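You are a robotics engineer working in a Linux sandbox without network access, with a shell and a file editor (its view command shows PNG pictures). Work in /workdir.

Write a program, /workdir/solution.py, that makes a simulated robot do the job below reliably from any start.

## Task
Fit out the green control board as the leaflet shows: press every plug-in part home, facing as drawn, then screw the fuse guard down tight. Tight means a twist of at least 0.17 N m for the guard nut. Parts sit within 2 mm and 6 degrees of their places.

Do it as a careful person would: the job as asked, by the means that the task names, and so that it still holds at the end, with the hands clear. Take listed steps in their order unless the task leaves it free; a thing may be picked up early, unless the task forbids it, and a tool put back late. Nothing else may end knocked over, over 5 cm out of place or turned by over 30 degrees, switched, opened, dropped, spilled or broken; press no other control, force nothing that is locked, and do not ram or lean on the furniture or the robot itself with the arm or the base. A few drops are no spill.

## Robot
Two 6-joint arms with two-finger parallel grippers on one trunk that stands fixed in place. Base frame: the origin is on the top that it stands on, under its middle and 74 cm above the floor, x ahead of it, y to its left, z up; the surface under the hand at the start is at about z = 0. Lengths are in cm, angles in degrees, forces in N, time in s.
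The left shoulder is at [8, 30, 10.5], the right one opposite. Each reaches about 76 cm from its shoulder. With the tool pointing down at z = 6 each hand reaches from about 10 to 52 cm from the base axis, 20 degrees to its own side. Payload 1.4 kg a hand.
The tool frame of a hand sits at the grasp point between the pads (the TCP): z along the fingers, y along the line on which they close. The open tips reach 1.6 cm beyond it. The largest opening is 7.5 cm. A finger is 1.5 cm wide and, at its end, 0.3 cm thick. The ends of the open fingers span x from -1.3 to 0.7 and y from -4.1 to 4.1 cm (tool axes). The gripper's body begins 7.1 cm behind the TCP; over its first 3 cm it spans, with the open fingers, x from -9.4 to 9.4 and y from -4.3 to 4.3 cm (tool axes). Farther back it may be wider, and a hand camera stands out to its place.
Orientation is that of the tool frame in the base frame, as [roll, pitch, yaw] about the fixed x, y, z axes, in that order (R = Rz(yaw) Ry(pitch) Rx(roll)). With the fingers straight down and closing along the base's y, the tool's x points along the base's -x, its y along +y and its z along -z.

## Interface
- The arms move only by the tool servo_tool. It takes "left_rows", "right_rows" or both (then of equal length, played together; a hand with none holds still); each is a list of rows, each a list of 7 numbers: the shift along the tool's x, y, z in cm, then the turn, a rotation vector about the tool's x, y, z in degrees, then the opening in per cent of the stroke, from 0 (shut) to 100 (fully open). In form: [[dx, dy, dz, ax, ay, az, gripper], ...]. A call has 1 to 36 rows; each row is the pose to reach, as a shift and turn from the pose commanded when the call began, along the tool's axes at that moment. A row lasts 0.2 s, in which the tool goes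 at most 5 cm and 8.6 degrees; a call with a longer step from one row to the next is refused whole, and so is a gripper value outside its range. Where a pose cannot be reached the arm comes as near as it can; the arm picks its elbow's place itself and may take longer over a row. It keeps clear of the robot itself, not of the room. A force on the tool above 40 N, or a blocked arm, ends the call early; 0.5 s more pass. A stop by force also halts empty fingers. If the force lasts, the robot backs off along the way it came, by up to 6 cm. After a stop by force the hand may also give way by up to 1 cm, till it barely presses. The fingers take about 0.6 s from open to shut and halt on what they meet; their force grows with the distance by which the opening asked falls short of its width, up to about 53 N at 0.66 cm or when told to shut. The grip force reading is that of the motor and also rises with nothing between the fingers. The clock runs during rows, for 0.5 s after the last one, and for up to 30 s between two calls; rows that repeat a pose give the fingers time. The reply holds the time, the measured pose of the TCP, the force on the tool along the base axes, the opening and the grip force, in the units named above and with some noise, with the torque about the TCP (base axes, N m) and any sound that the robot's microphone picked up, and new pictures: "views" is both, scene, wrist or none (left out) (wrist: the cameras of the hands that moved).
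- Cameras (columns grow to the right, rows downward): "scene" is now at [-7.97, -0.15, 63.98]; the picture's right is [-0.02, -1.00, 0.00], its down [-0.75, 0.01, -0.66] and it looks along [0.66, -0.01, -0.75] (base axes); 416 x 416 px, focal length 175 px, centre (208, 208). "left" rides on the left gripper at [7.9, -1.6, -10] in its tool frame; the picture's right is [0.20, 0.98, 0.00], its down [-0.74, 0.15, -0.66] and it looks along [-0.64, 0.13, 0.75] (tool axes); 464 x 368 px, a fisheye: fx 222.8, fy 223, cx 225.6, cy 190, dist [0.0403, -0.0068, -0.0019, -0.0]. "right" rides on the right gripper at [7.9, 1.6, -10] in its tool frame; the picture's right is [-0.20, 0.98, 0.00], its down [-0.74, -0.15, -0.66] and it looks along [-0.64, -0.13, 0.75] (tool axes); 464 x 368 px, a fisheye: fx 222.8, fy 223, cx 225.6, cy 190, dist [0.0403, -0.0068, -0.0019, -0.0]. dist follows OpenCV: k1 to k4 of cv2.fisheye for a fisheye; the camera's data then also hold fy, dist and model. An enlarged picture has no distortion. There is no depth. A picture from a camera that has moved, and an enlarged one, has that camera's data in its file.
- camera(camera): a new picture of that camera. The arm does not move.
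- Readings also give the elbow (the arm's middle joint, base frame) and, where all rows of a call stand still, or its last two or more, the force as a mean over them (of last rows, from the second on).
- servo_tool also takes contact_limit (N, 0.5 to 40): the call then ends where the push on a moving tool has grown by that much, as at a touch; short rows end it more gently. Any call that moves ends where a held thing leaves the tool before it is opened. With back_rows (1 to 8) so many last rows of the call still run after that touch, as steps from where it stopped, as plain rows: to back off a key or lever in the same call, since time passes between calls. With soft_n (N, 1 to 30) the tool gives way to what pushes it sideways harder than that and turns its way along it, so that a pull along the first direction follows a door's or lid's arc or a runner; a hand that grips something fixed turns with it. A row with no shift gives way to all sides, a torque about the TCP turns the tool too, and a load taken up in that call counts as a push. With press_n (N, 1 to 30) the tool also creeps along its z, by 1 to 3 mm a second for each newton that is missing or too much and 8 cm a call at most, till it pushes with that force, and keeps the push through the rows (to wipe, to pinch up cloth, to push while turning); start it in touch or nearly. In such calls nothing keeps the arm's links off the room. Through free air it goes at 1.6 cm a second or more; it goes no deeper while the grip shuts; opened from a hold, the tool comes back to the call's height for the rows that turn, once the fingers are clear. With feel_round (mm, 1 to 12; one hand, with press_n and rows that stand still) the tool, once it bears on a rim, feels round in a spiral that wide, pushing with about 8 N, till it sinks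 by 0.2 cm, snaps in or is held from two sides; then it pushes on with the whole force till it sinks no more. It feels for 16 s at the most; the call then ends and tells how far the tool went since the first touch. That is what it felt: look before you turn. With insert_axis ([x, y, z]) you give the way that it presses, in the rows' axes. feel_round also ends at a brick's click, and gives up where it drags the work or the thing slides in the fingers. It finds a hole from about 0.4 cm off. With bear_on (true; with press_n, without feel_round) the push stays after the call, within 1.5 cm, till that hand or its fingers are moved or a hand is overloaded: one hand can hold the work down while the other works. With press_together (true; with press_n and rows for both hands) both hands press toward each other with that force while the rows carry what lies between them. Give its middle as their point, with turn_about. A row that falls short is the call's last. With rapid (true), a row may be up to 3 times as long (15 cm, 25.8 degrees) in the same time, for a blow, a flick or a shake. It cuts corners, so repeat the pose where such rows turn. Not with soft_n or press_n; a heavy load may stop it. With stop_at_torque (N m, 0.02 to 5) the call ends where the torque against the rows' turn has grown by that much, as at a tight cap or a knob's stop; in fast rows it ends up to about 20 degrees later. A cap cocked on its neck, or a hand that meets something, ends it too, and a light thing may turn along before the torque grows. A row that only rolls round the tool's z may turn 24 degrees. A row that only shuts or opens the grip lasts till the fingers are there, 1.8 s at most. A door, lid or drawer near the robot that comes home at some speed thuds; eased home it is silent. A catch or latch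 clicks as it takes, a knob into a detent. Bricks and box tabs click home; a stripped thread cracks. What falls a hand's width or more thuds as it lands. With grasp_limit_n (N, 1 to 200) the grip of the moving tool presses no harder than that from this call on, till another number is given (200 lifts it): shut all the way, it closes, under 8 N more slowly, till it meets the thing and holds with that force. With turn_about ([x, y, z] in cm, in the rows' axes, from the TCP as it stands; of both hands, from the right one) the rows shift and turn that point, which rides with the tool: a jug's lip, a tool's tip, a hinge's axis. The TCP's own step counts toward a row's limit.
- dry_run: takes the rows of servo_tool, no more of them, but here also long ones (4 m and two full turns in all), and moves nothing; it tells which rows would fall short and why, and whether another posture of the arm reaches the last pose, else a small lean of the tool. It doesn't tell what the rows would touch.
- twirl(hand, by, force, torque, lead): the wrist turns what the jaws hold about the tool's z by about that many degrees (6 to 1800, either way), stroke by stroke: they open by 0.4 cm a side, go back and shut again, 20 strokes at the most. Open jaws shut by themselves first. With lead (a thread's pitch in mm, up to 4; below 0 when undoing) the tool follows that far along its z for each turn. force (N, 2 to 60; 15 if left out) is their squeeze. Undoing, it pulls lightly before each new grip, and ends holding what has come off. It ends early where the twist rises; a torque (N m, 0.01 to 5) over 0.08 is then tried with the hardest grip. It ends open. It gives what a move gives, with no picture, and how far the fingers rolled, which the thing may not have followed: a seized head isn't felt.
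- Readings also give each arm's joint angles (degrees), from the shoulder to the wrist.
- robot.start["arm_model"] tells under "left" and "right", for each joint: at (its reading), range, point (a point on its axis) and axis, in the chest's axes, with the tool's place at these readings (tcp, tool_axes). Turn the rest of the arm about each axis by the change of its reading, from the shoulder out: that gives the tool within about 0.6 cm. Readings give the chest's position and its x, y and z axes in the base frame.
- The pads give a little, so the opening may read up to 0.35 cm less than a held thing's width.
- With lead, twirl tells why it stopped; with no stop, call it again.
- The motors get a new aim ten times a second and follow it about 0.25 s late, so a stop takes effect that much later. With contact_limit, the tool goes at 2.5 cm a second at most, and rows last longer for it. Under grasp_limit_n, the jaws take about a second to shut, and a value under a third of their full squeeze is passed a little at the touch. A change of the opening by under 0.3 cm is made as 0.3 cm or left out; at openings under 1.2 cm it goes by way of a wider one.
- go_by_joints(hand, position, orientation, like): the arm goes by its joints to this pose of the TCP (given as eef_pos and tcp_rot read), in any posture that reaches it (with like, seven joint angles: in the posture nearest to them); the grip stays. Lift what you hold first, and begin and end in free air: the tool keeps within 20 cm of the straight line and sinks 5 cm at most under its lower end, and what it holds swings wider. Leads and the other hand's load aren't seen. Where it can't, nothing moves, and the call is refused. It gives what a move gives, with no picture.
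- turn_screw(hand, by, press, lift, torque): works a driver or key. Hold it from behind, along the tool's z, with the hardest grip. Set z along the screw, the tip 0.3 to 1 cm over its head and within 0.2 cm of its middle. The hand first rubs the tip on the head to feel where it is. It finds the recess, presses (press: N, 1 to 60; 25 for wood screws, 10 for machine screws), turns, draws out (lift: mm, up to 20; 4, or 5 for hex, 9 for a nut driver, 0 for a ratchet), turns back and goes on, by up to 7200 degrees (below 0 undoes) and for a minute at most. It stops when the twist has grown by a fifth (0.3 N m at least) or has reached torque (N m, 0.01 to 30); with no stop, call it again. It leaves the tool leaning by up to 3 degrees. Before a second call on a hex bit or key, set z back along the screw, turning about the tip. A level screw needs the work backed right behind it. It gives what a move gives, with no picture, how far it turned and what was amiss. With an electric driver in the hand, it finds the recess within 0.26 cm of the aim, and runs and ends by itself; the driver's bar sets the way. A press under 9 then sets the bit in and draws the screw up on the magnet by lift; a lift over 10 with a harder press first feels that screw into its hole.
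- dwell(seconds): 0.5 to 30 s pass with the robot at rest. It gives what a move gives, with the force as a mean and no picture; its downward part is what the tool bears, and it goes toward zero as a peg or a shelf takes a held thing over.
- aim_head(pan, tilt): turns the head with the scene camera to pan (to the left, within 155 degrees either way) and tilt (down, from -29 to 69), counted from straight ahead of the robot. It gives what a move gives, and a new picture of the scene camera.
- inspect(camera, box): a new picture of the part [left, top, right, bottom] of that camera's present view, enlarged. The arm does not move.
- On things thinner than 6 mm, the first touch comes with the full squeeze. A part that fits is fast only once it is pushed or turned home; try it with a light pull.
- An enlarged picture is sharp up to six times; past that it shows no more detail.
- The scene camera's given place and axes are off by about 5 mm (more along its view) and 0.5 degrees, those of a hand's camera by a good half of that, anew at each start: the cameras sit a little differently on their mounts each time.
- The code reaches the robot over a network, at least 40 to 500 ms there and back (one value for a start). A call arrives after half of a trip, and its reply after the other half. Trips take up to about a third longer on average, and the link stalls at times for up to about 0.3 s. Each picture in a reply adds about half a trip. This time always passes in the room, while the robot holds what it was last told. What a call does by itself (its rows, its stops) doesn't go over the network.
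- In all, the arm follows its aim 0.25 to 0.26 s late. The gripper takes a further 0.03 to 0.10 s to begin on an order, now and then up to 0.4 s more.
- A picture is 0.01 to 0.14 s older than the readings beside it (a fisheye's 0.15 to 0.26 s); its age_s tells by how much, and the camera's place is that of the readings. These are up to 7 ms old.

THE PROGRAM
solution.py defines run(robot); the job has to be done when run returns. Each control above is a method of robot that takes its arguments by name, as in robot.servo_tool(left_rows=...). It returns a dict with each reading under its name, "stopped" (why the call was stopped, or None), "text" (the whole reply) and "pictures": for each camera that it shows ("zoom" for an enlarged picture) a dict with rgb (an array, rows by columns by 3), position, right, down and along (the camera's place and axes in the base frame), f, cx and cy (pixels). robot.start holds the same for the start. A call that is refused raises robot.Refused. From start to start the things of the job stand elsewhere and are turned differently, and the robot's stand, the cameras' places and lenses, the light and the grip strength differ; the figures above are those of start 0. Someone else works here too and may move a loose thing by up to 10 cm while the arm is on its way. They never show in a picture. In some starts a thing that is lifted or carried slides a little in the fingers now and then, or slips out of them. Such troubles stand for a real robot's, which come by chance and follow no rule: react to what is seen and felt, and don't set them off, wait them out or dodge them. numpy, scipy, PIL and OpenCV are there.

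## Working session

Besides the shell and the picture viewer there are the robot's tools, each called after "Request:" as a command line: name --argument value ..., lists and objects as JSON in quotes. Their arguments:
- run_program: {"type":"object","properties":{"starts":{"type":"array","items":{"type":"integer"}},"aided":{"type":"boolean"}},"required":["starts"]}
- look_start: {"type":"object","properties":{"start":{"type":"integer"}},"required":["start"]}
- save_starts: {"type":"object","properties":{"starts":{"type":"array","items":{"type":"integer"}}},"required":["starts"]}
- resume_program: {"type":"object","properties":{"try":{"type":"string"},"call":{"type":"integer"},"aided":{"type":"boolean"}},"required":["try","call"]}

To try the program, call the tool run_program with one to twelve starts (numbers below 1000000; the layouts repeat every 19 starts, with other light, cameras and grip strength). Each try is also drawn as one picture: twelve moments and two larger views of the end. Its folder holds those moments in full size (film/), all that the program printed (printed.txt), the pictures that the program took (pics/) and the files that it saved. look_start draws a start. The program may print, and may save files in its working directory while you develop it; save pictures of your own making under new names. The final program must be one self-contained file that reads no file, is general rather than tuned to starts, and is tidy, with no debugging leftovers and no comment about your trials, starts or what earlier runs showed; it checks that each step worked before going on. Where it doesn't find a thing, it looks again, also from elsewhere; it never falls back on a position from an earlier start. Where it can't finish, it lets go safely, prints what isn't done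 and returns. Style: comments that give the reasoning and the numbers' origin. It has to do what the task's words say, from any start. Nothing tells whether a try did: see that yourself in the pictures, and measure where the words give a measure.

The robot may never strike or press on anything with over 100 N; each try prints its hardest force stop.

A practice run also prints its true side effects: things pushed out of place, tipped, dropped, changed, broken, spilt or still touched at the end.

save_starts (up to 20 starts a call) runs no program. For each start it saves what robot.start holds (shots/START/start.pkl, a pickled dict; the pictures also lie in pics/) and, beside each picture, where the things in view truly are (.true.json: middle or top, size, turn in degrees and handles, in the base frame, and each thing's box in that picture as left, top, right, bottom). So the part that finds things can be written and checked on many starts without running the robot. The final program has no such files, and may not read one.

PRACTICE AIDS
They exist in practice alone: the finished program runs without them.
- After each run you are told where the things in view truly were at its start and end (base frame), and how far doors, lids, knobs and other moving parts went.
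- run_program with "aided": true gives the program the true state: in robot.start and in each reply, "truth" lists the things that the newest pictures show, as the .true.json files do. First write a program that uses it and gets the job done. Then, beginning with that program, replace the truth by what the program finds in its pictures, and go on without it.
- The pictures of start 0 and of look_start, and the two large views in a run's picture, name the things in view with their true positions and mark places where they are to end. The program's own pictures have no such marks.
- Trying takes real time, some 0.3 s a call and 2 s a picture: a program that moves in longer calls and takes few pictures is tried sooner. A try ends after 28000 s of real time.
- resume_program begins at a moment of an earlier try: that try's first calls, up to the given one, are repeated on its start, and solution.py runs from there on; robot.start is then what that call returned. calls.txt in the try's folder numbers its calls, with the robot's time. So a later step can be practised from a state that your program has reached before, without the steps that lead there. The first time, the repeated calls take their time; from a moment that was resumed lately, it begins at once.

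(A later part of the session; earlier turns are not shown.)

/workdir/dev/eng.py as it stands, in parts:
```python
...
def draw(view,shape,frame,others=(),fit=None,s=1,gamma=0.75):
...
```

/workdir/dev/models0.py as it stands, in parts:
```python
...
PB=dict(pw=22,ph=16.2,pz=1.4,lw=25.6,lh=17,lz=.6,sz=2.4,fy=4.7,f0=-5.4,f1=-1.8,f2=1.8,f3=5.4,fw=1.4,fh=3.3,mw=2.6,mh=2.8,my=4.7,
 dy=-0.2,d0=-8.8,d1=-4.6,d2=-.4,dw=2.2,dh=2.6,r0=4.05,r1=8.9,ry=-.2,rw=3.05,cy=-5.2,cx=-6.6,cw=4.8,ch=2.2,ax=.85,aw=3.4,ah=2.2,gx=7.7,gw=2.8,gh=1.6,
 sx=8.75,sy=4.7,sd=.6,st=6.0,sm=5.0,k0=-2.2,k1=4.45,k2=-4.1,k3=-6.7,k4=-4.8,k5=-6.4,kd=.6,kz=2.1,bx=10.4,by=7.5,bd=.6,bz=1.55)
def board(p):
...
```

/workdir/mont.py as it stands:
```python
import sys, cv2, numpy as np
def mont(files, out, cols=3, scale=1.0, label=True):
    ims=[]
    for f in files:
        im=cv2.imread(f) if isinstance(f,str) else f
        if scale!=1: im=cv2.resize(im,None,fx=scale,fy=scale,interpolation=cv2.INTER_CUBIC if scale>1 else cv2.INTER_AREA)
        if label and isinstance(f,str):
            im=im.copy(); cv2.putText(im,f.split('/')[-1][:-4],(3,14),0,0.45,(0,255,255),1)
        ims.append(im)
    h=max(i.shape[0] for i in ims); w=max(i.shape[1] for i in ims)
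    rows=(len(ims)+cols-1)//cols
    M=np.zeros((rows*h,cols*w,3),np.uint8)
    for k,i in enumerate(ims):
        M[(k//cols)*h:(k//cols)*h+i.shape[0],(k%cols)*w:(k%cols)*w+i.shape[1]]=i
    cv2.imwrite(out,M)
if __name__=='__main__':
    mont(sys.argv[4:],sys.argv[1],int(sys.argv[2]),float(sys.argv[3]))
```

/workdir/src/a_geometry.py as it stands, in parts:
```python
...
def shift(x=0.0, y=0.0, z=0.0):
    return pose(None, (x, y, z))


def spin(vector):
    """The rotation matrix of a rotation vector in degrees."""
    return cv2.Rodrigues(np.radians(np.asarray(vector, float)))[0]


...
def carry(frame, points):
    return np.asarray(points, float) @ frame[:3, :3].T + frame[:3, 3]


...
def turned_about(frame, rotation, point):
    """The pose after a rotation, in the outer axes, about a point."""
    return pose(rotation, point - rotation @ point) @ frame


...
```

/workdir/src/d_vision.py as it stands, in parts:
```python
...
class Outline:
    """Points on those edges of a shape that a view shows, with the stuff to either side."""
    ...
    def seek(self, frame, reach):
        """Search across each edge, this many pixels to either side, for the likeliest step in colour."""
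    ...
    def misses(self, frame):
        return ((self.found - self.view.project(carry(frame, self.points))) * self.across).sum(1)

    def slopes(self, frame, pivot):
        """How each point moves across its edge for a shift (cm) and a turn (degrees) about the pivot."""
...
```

View /workdir/tmp/a.png

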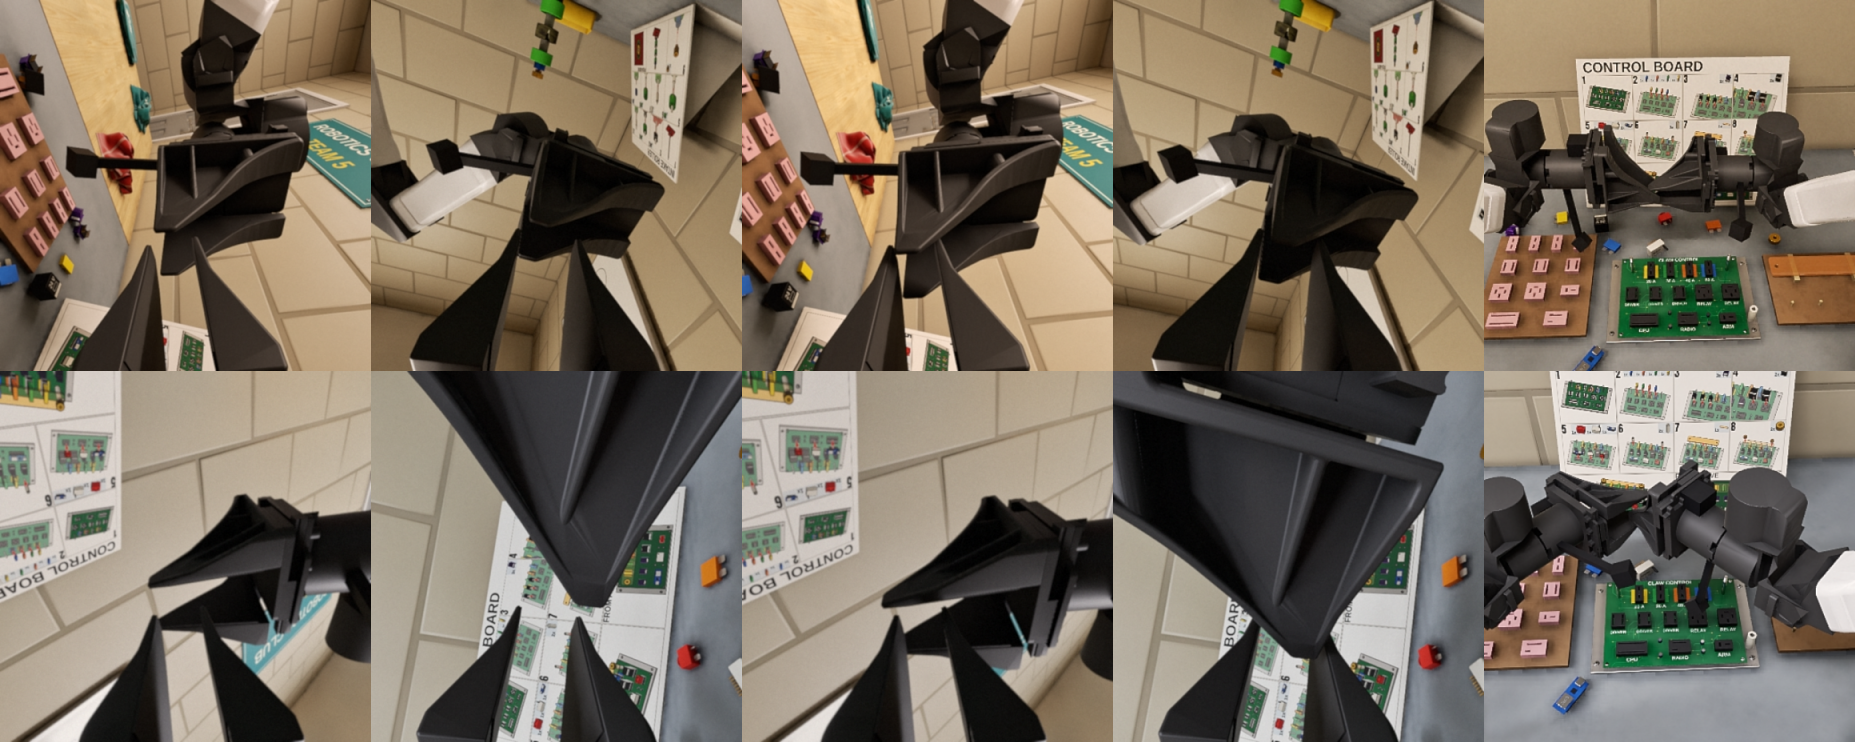

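```bash
cd /workdir
cat > dev/adjust.py <<'E'
from eng import *
def adjust(fn,P,keys,groups,reaches=(12,8,5,3,3),sig=0.15,P0=None,fixed_pose=False,spacing=7,posesig=(1,1,1,5,5,5),verbose=True):
    """groups: list of dict(views, frame, others, [fn])"""
    P=dict(P); P0=dict(P0 or P); nk=len(keys)
    for reach in reaches:
        obs=[]
        for g in groups:
            S=g.get('fn',fn)(P); oth=g['others']
            os_=[o for o in (Outline(v,S,g['frame'],oth,spacing) for v in g['views']) if len(o.points)]
            for o in os_: o.seek(g['frame'],reach)
            obs.append(os_)
        for width in(.6*reach,.4*reach,.3*reach):
            cache={}
            def corners(f):
                if f not in cache:
                    c0=f(P).corners; cache[f]=(c0,np.array([(f({**P,k:P[k]+1e-3}).corners-c0)/1e-3 for k in keys]))
                return cache[f]
            sg=np.array([sig.get(k,sig['*']) if isinstance(sig,dict) else sig for k in keys])
            H=np.diag(1/sg**2); b=np.array([P0[k]-P[k] for k in keys])/sg**2; back=[]; tot=0; wt=0
            for g,os_ in zip(groups,obs):
                if not os_: back.append(None); continue
                c0,dc=corners(g.get('fn',fn)); T=g['frame']; piv=carry(T,np.vstack([o.points for o in os_]).mean(0)); J=[];m=[];w=[]
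                for o in os_:
                    a=o.along[:,None]; o.points=c0[o.edges[:,0]]*(1-a)+c0[o.edges[:,1]]*a+o.inset
                    s=o.slopes(T,piv); d=dc[:,o.edges[:,0]]*(1-a)+dc[:,o.edges[:,1]]*a
                    J.append(np.hstack([s,np.einsum('knd,nd->nk',d,s[:,:3]@T[:3,:3])])); e=o.misses(T); m.append(e); w.append(o.weight*o.trust/(1+(e/width)**2)**2)
                    tot+=(o.weight*np.minimum(2*o.trust,1)*np.exp(-(e/2)**2)).sum(); wt+=o.weight.sum()
                J=np.vstack(J); m=np.concatenate(m); w=np.concatenate(w)/4
                A=J.T*w@J; r=J.T@(w*m); App=A[:6,:6]+np.diag(1/np.array(posesig,float)**2)*(1e10 if fixed_pose else 1); Ai=np.linalg.inv(App)
                H+=A[6:,6:]-A[6:,:6]@Ai@A[:6,6:]; b+=r[6:]-A[6:,:6]@Ai@r[:6]; back.append((Ai,A[:6,6:],r[:6],piv))
            d=np.linalg.solve(H,b)
            for k,x in zip(keys,d): P[k]+=x
            for g,bk in zip(groups,back):
                if bk is None: continue
                s=bk[0]@(bk[2]-bk[1]@d); g['frame']=shift(*s[:3])@turned_about(g['frame'],spin(s[3:]),bk[3])
        if verbose: print('reach',reach,'support %.3f'%(tot/wt))
    sd=np.sqrt(np.diag(np.linalg.inv(H)))
    if verbose: print(' '.join('%s=%.3f(%d)'%(k,P[k],s*1000) for k,s in zip(keys,sd)))
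    return P
E
cat > dev/t2.py <<'E'
from models0 import *
from adjust import adjust
D=pickle.load(open('/workdir/tmp/boardviews.pkl','rb'))
G={}
for v,oth,T,h,r in D:
    G.setdefault((h,r['clock']),[]).append((v,oth,T,r))
print(len(G),[len(x) for x in G.values()])
groups=[dict(views=[v],frame=T,others=oth,hand=h,read=r) for v,oth,T,h,r in D]
P=dict(PB); P.update(pw=22.4,ph=16.4,fy=4.9,sy=4.9,my=4.9,lw=26,lh=17.6,kz=2.4)
keys=[k for k in P if k not in('bx','by','bd','bz','sm','sz')]
for it in range(2):
    P=adjust(board,P,keys,groups,reaches=(20,14,10,6,4,3) if it==0 else (8,5,3,3),sig={'*':.3,'sx':.01},P0={**P,'sx':8.75},spacing=9)
pickle.dump((P,groups),open('/workdir/tmp/boardfit.pkl','wb'))
B=board(P)
mont([draw(g['views'][0],B,g['frame'],g['others']) for g in groups[::4]],'/workdir/tmp/a.png',4)
E
cd dev; time python3 t2.py
```

```text
8 [7, 7, 1, 6, 5, 4, 7, 7]
reach 20 support 0.546
reach 14 support 0.591
reach 10 support 0.604
reach 6 support 0.620
reach 4 support 0.632
reach 3 support 0.642
pw=22.130(55) ph=16.462(43) pz=1.432(5) lw=26.138(68) lh=17.229(46) lz=0.630(13) fy=5.057(15) f0=-5.435(15) f1=-1.805(10) f2=1.827(11) f3=5.453(17) fw=1.394(6) fh=3.310(15) mw=2.648(10) mh=2.853(21) my=5.063(16) dy=-0.173(9) d0=-8.868(22) d1=-4.624(14) d2=-0.389(10) dw=2.216(7) dh=2.614(8) r0=4.043(14) r1=8.876(23) ry=-0.173(9) rw=3.018(8) cy=-5.411(15) cx=-6.650(18) cw=4.841(17) ch=2.214(9) ax=0.816(11) aw=3.431(13) ah=2.221(9) gx=7.677(22) gw=2.814(14) gh=1.608(11) sx=8.750(9) sy=5.005(22) sd=0.635(27) st=5.987(41) k0=-2.205(13) k1=4.449(17) k2=-4.002(15) k3=-6.623(20) k4=-4.605(16) k5=-6.218(19) kd=0.540(6) kz=2.142(11)
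reach 8 support 0.626
reach 5 support 0.639
reach 3 support 0.648
reach 3 support 0.649
pw=22.033(49) ph=16.394(39) pz=1.436(4) lw=26.037(61) lh=17.168(41) lz=0.628(12) fy=5.036(13) f0=-5.410(14) f1=-1.797(10) f2=1.819(11) f3=5.429(15) fw=1.388(6) fh=3.296(15) mw=2.637(9) mh=2.841(20) my=5.042(15) dy=-0.171(9) d0=-8.828(20) d1=-4.604(13) d2=-0.386(10) dw=2.206(7) dh=2.603(8) r0=4.027(13) r1=8.837(20) ry=-0.172(9) rw=3.005(8) cy=-5.388(14) cx=-6.620(17) cw=4.816(16) ch=2.205(9) ax=0.813(11) aw=3.418(13) ah=2.213(9) gx=7.646(20) gw=2.802(14) gh=1.602(10) sx=8.750(9) sy=4.999(22) sd=0.628(25) st=5.986(39) k0=-2.196(12) k1=4.433(16) k2=-3.983(14) k3=-6.594(18) k4=-4.584(15) k5=-6.190(18) kd=0.538(6) kz=2.143(10)
real	0m16.471s
user	0m15.298s
sys	0m1.142s
```

View /workdir/tmp/a.png

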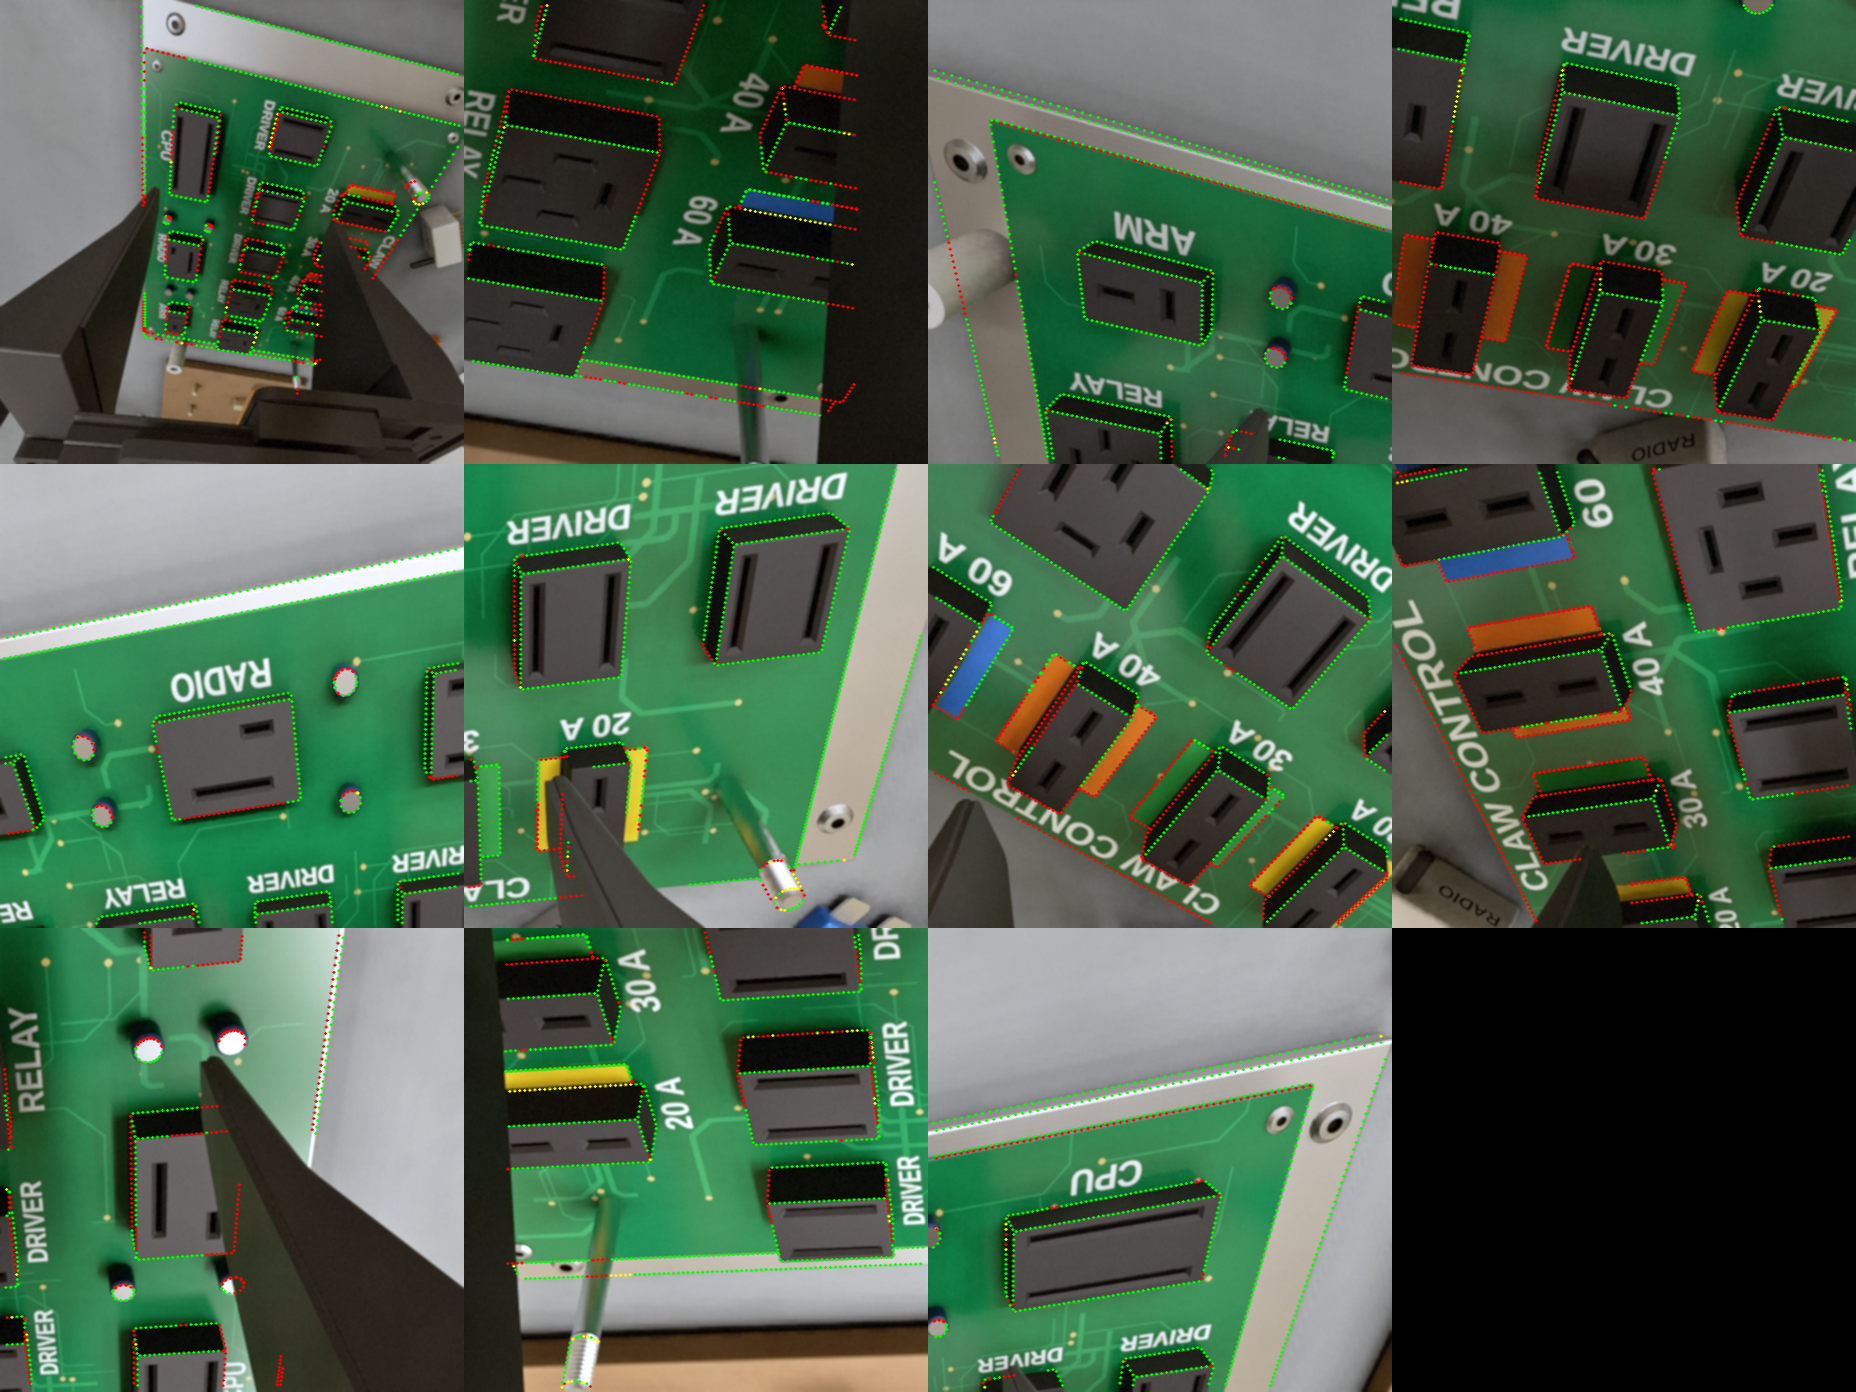

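```bash
cd /workdir
cat > dev/t3.py <<'E'
from eng import *
L={}
for f in sorted(glob.glob('/workdir/runs/006_start*/p*.pkl')):
    p=pickle.load(open(f,'rb')); L.setdefault(p['tag'],[]).append((f,p))
print({k:len(v) for k,v in L.items()})
def M(tags,out,n=18,cols=6,sc=.66):
    ims=[]
    for t in tags:
        for f,p in L[t]:
            im=np.ascontiguousarray((np.clip(p['rgb'][:,:,::-1]/255,0,1)**.75*255).astype('uint8')); im=cv2.resize(im,(464,464))
            cv2.putText(im,f[23:].replace('.pkl',''),(4,22),0,.8,(0,0,255),2); ims.append(im)
    mont(ims[:n],out,cols,sc)
M(['driver module'],'/workdir/tmp/a.png')
M(['processor module','radio module','arming plug'],'/workdir/tmp/b.png')
E
cd dev; python3 t3.py
```

```text
{'white standoff': 6, 'orange fuse': 3, 'blue fuse': 3, 'driver module': 24, 'cube relay': 12, 'processor module': 9, 'radio module': 9, 'guard nut': 9, 'yellow fuse': 3, 'arming plug': 6}
```

View /workdir/tmp/a.png

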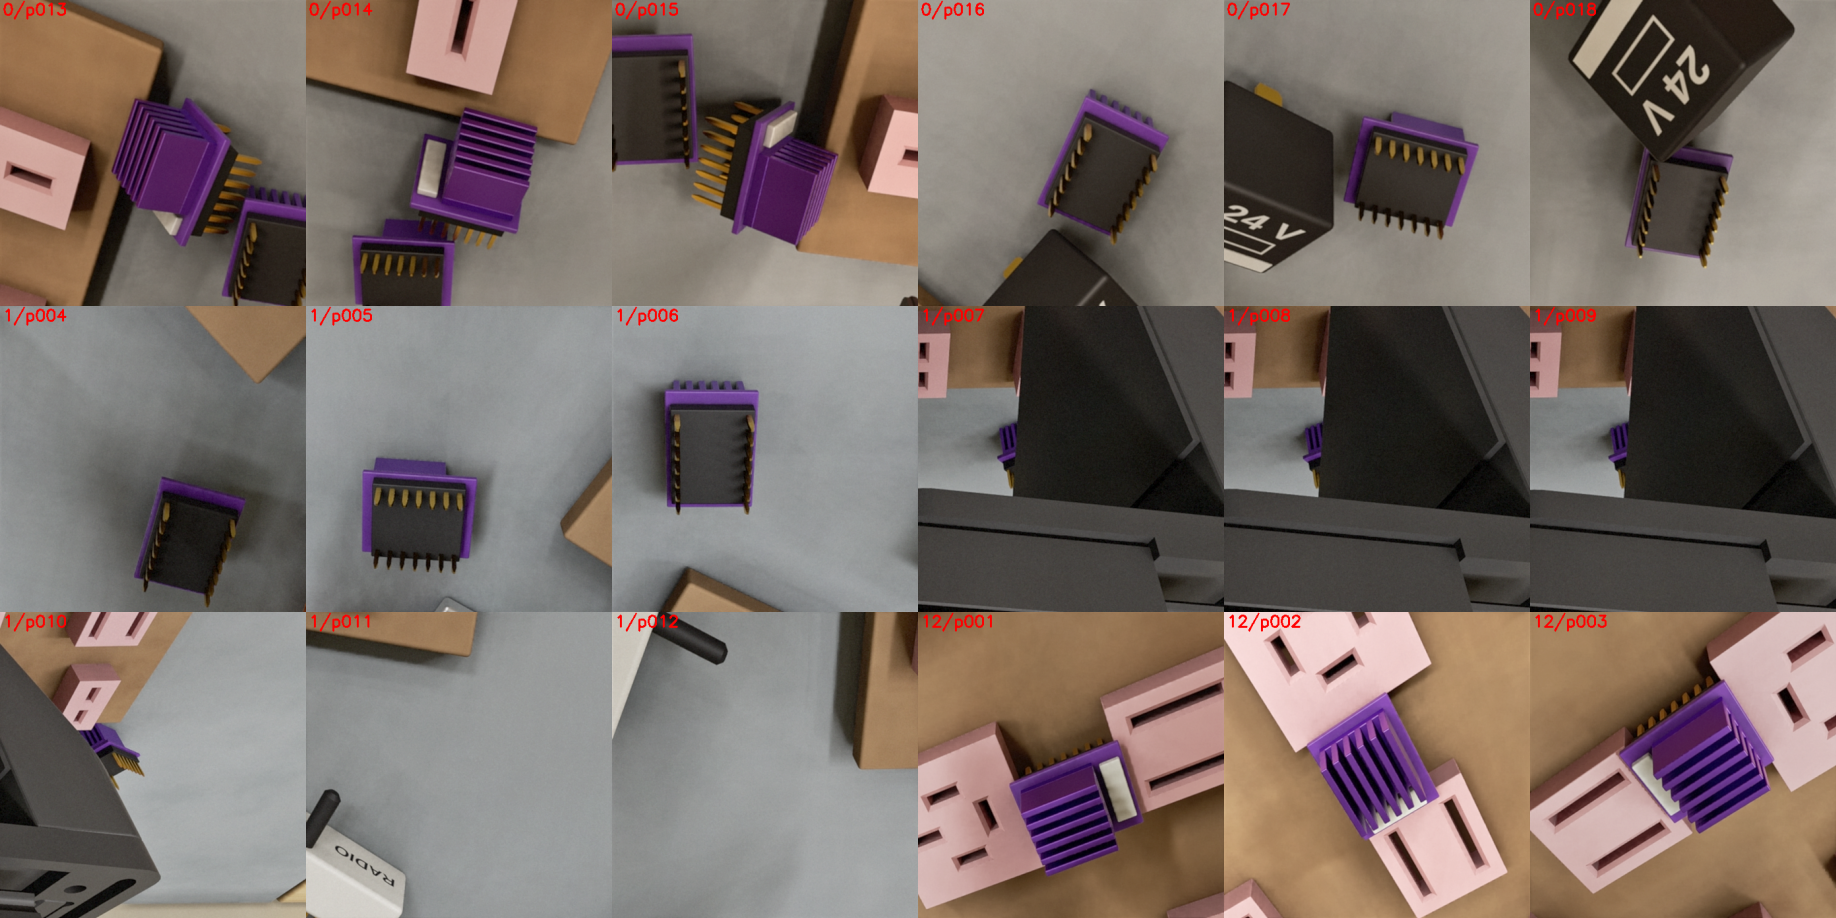

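View /workdir/tmp/b.png

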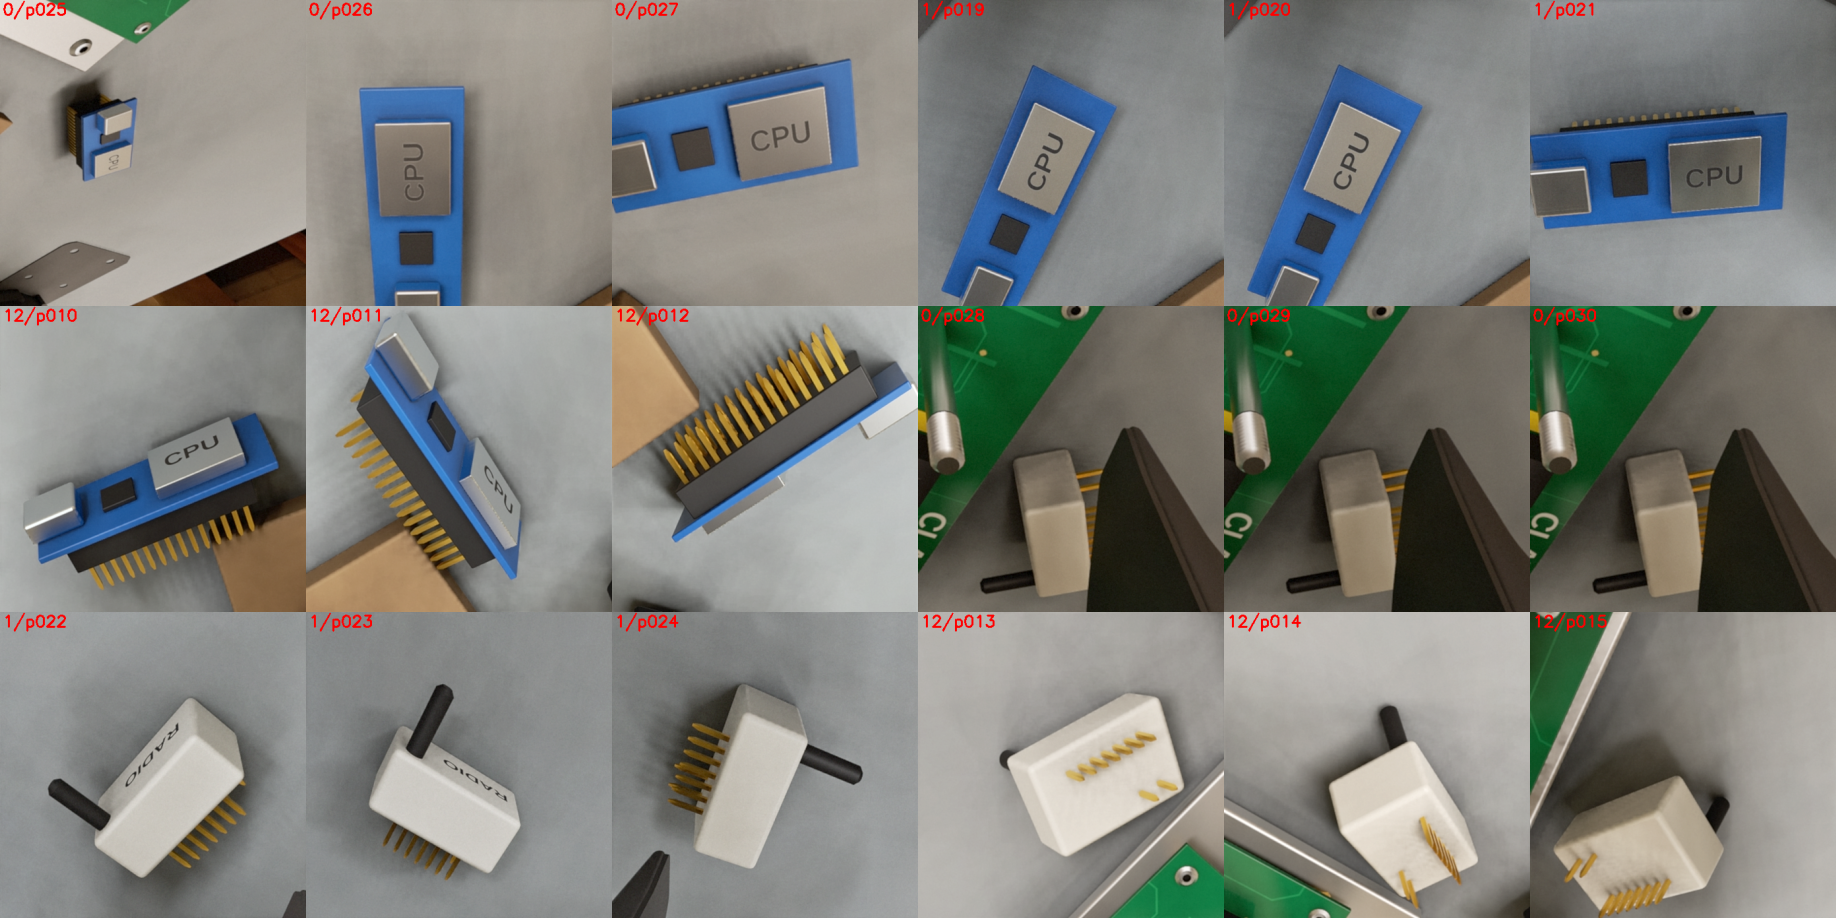

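```bash
cd /workdir/dev; cat >> t3.py <<'E'
L['x']=L['yellow fuse']+L['blue fuse']+L['arming plug']+L['cube relay'][::2]+L['guard nut'][::3]+L['white standoff'][::2]
M(['x'],'/workdir/tmp/a.png',n=24,cols=6)
E
python3 t3.py
```

```text
{'white standoff': 6, 'orange fuse': 3, 'blue fuse': 3, 'driver module': 24, 'cube relay': 12, 'processor module': 9, 'radio module': 9, 'guard nut': 9, 'yellow fuse': 3, 'arming plug': 6}
```

View /workdir/tmp/a.png

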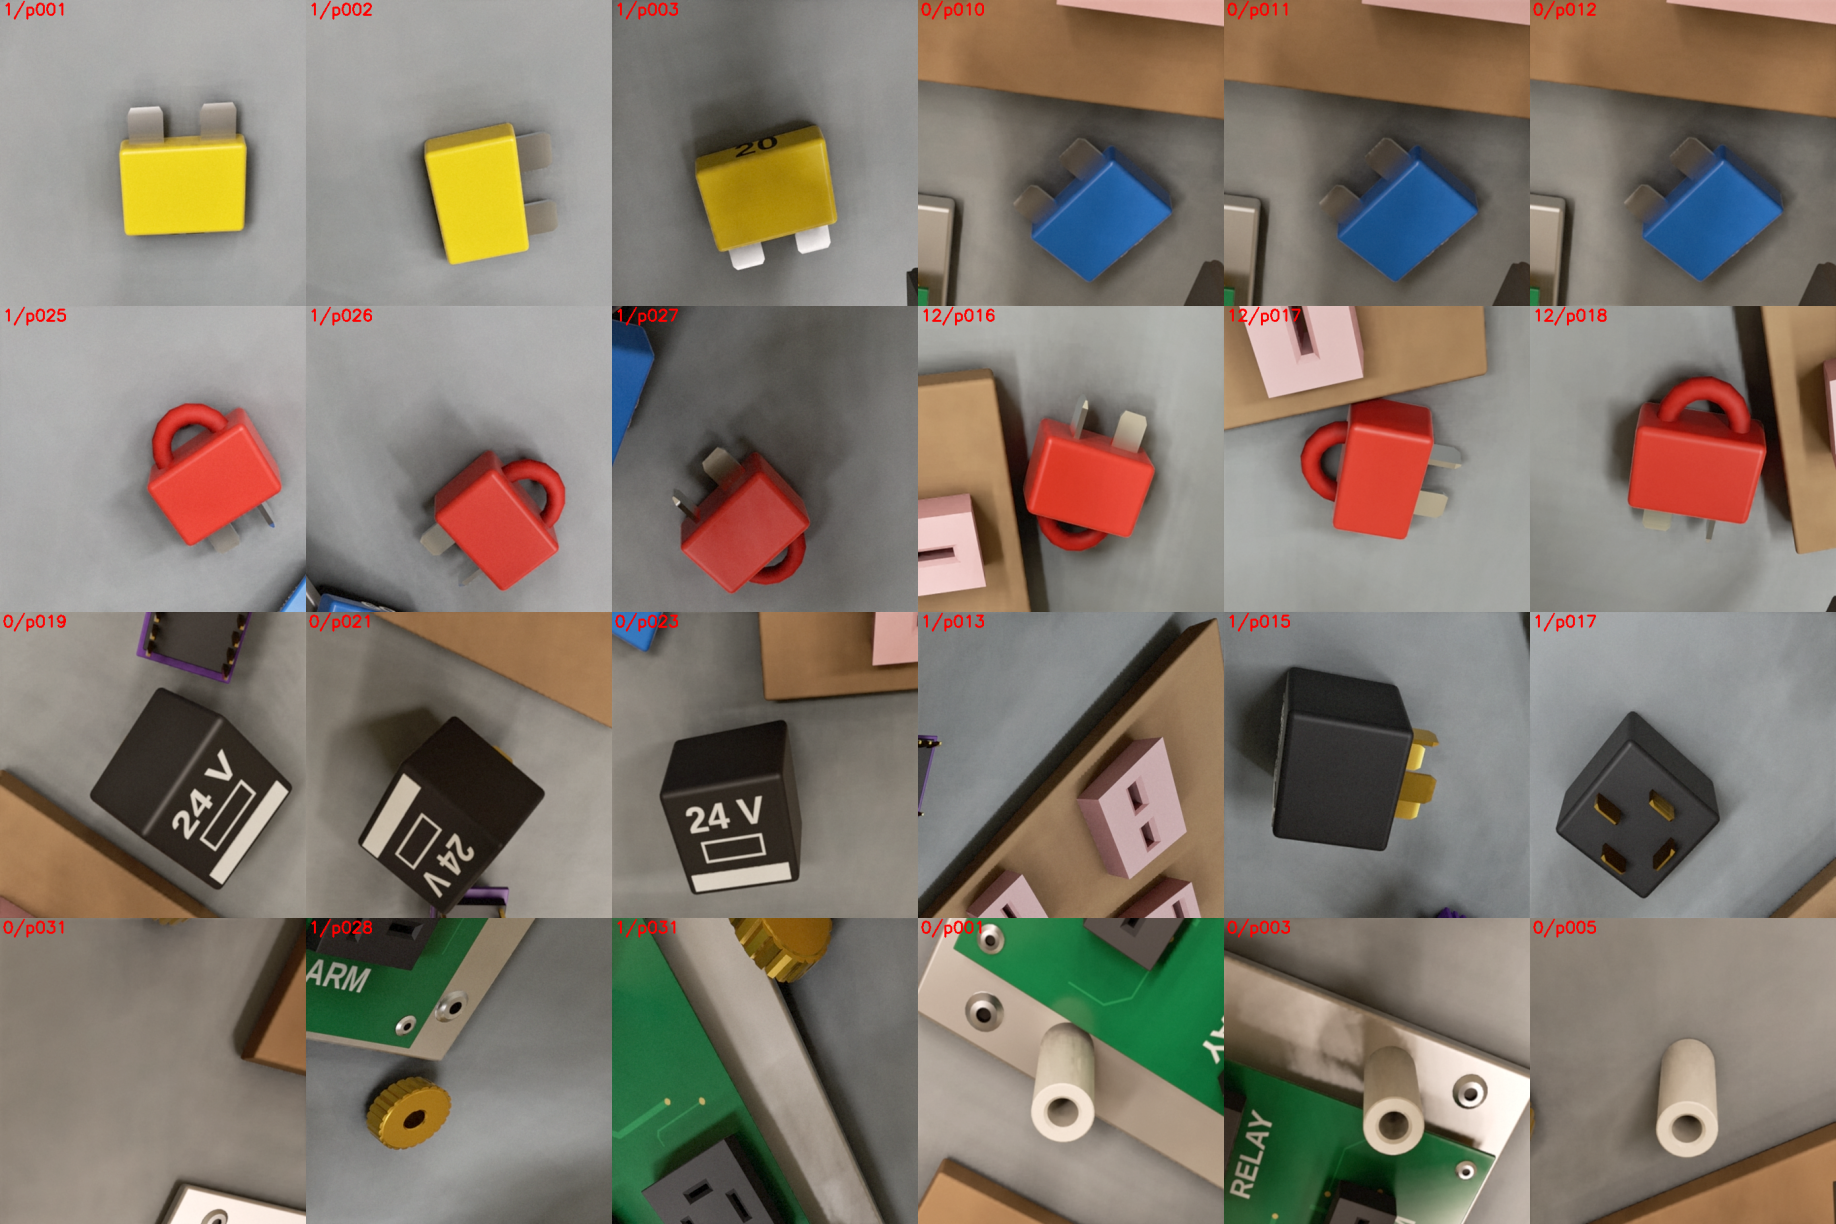

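```bash
cd /workdir; ls runs/003_start0/pics runs/004_start1/pics | tr '\n' ' '; python3 mont.py tmp/a.png 6 0.55 runs/003_start0/pics/*zoom*.png
```

```text
runs/003_start0/pics: 000_left.json 000_left.png 000_right.json 000_right.png 000_scene.json 000_scene.png 001_zoom.json 001_zoom.png 002_zoom.json 002_zoom.png 003_zoom.json 003_zoom.png 004_zoom.json 004_zoom.png 005_zoom.json 005_zoom.png 006_zoom.json 006_zoom.png 007_zoom.json 007_zoom.png 008_zoom.json 008_zoom.png 009_zoom.json 009_zoom.png 010_zoom.json 010_zoom.png 011_zoom.json 011_zoom.png  runs/004_start1/pics: 000_left.json 000_left.png 000_right.json 000_right.png 000_scene.json 000_scene.png 001_scene.json 001_scene.png 002_zoom.json 002_zoom.png 003_zoom.json 003_zoom.png 004_zoom.json 004_zoom.png 
```

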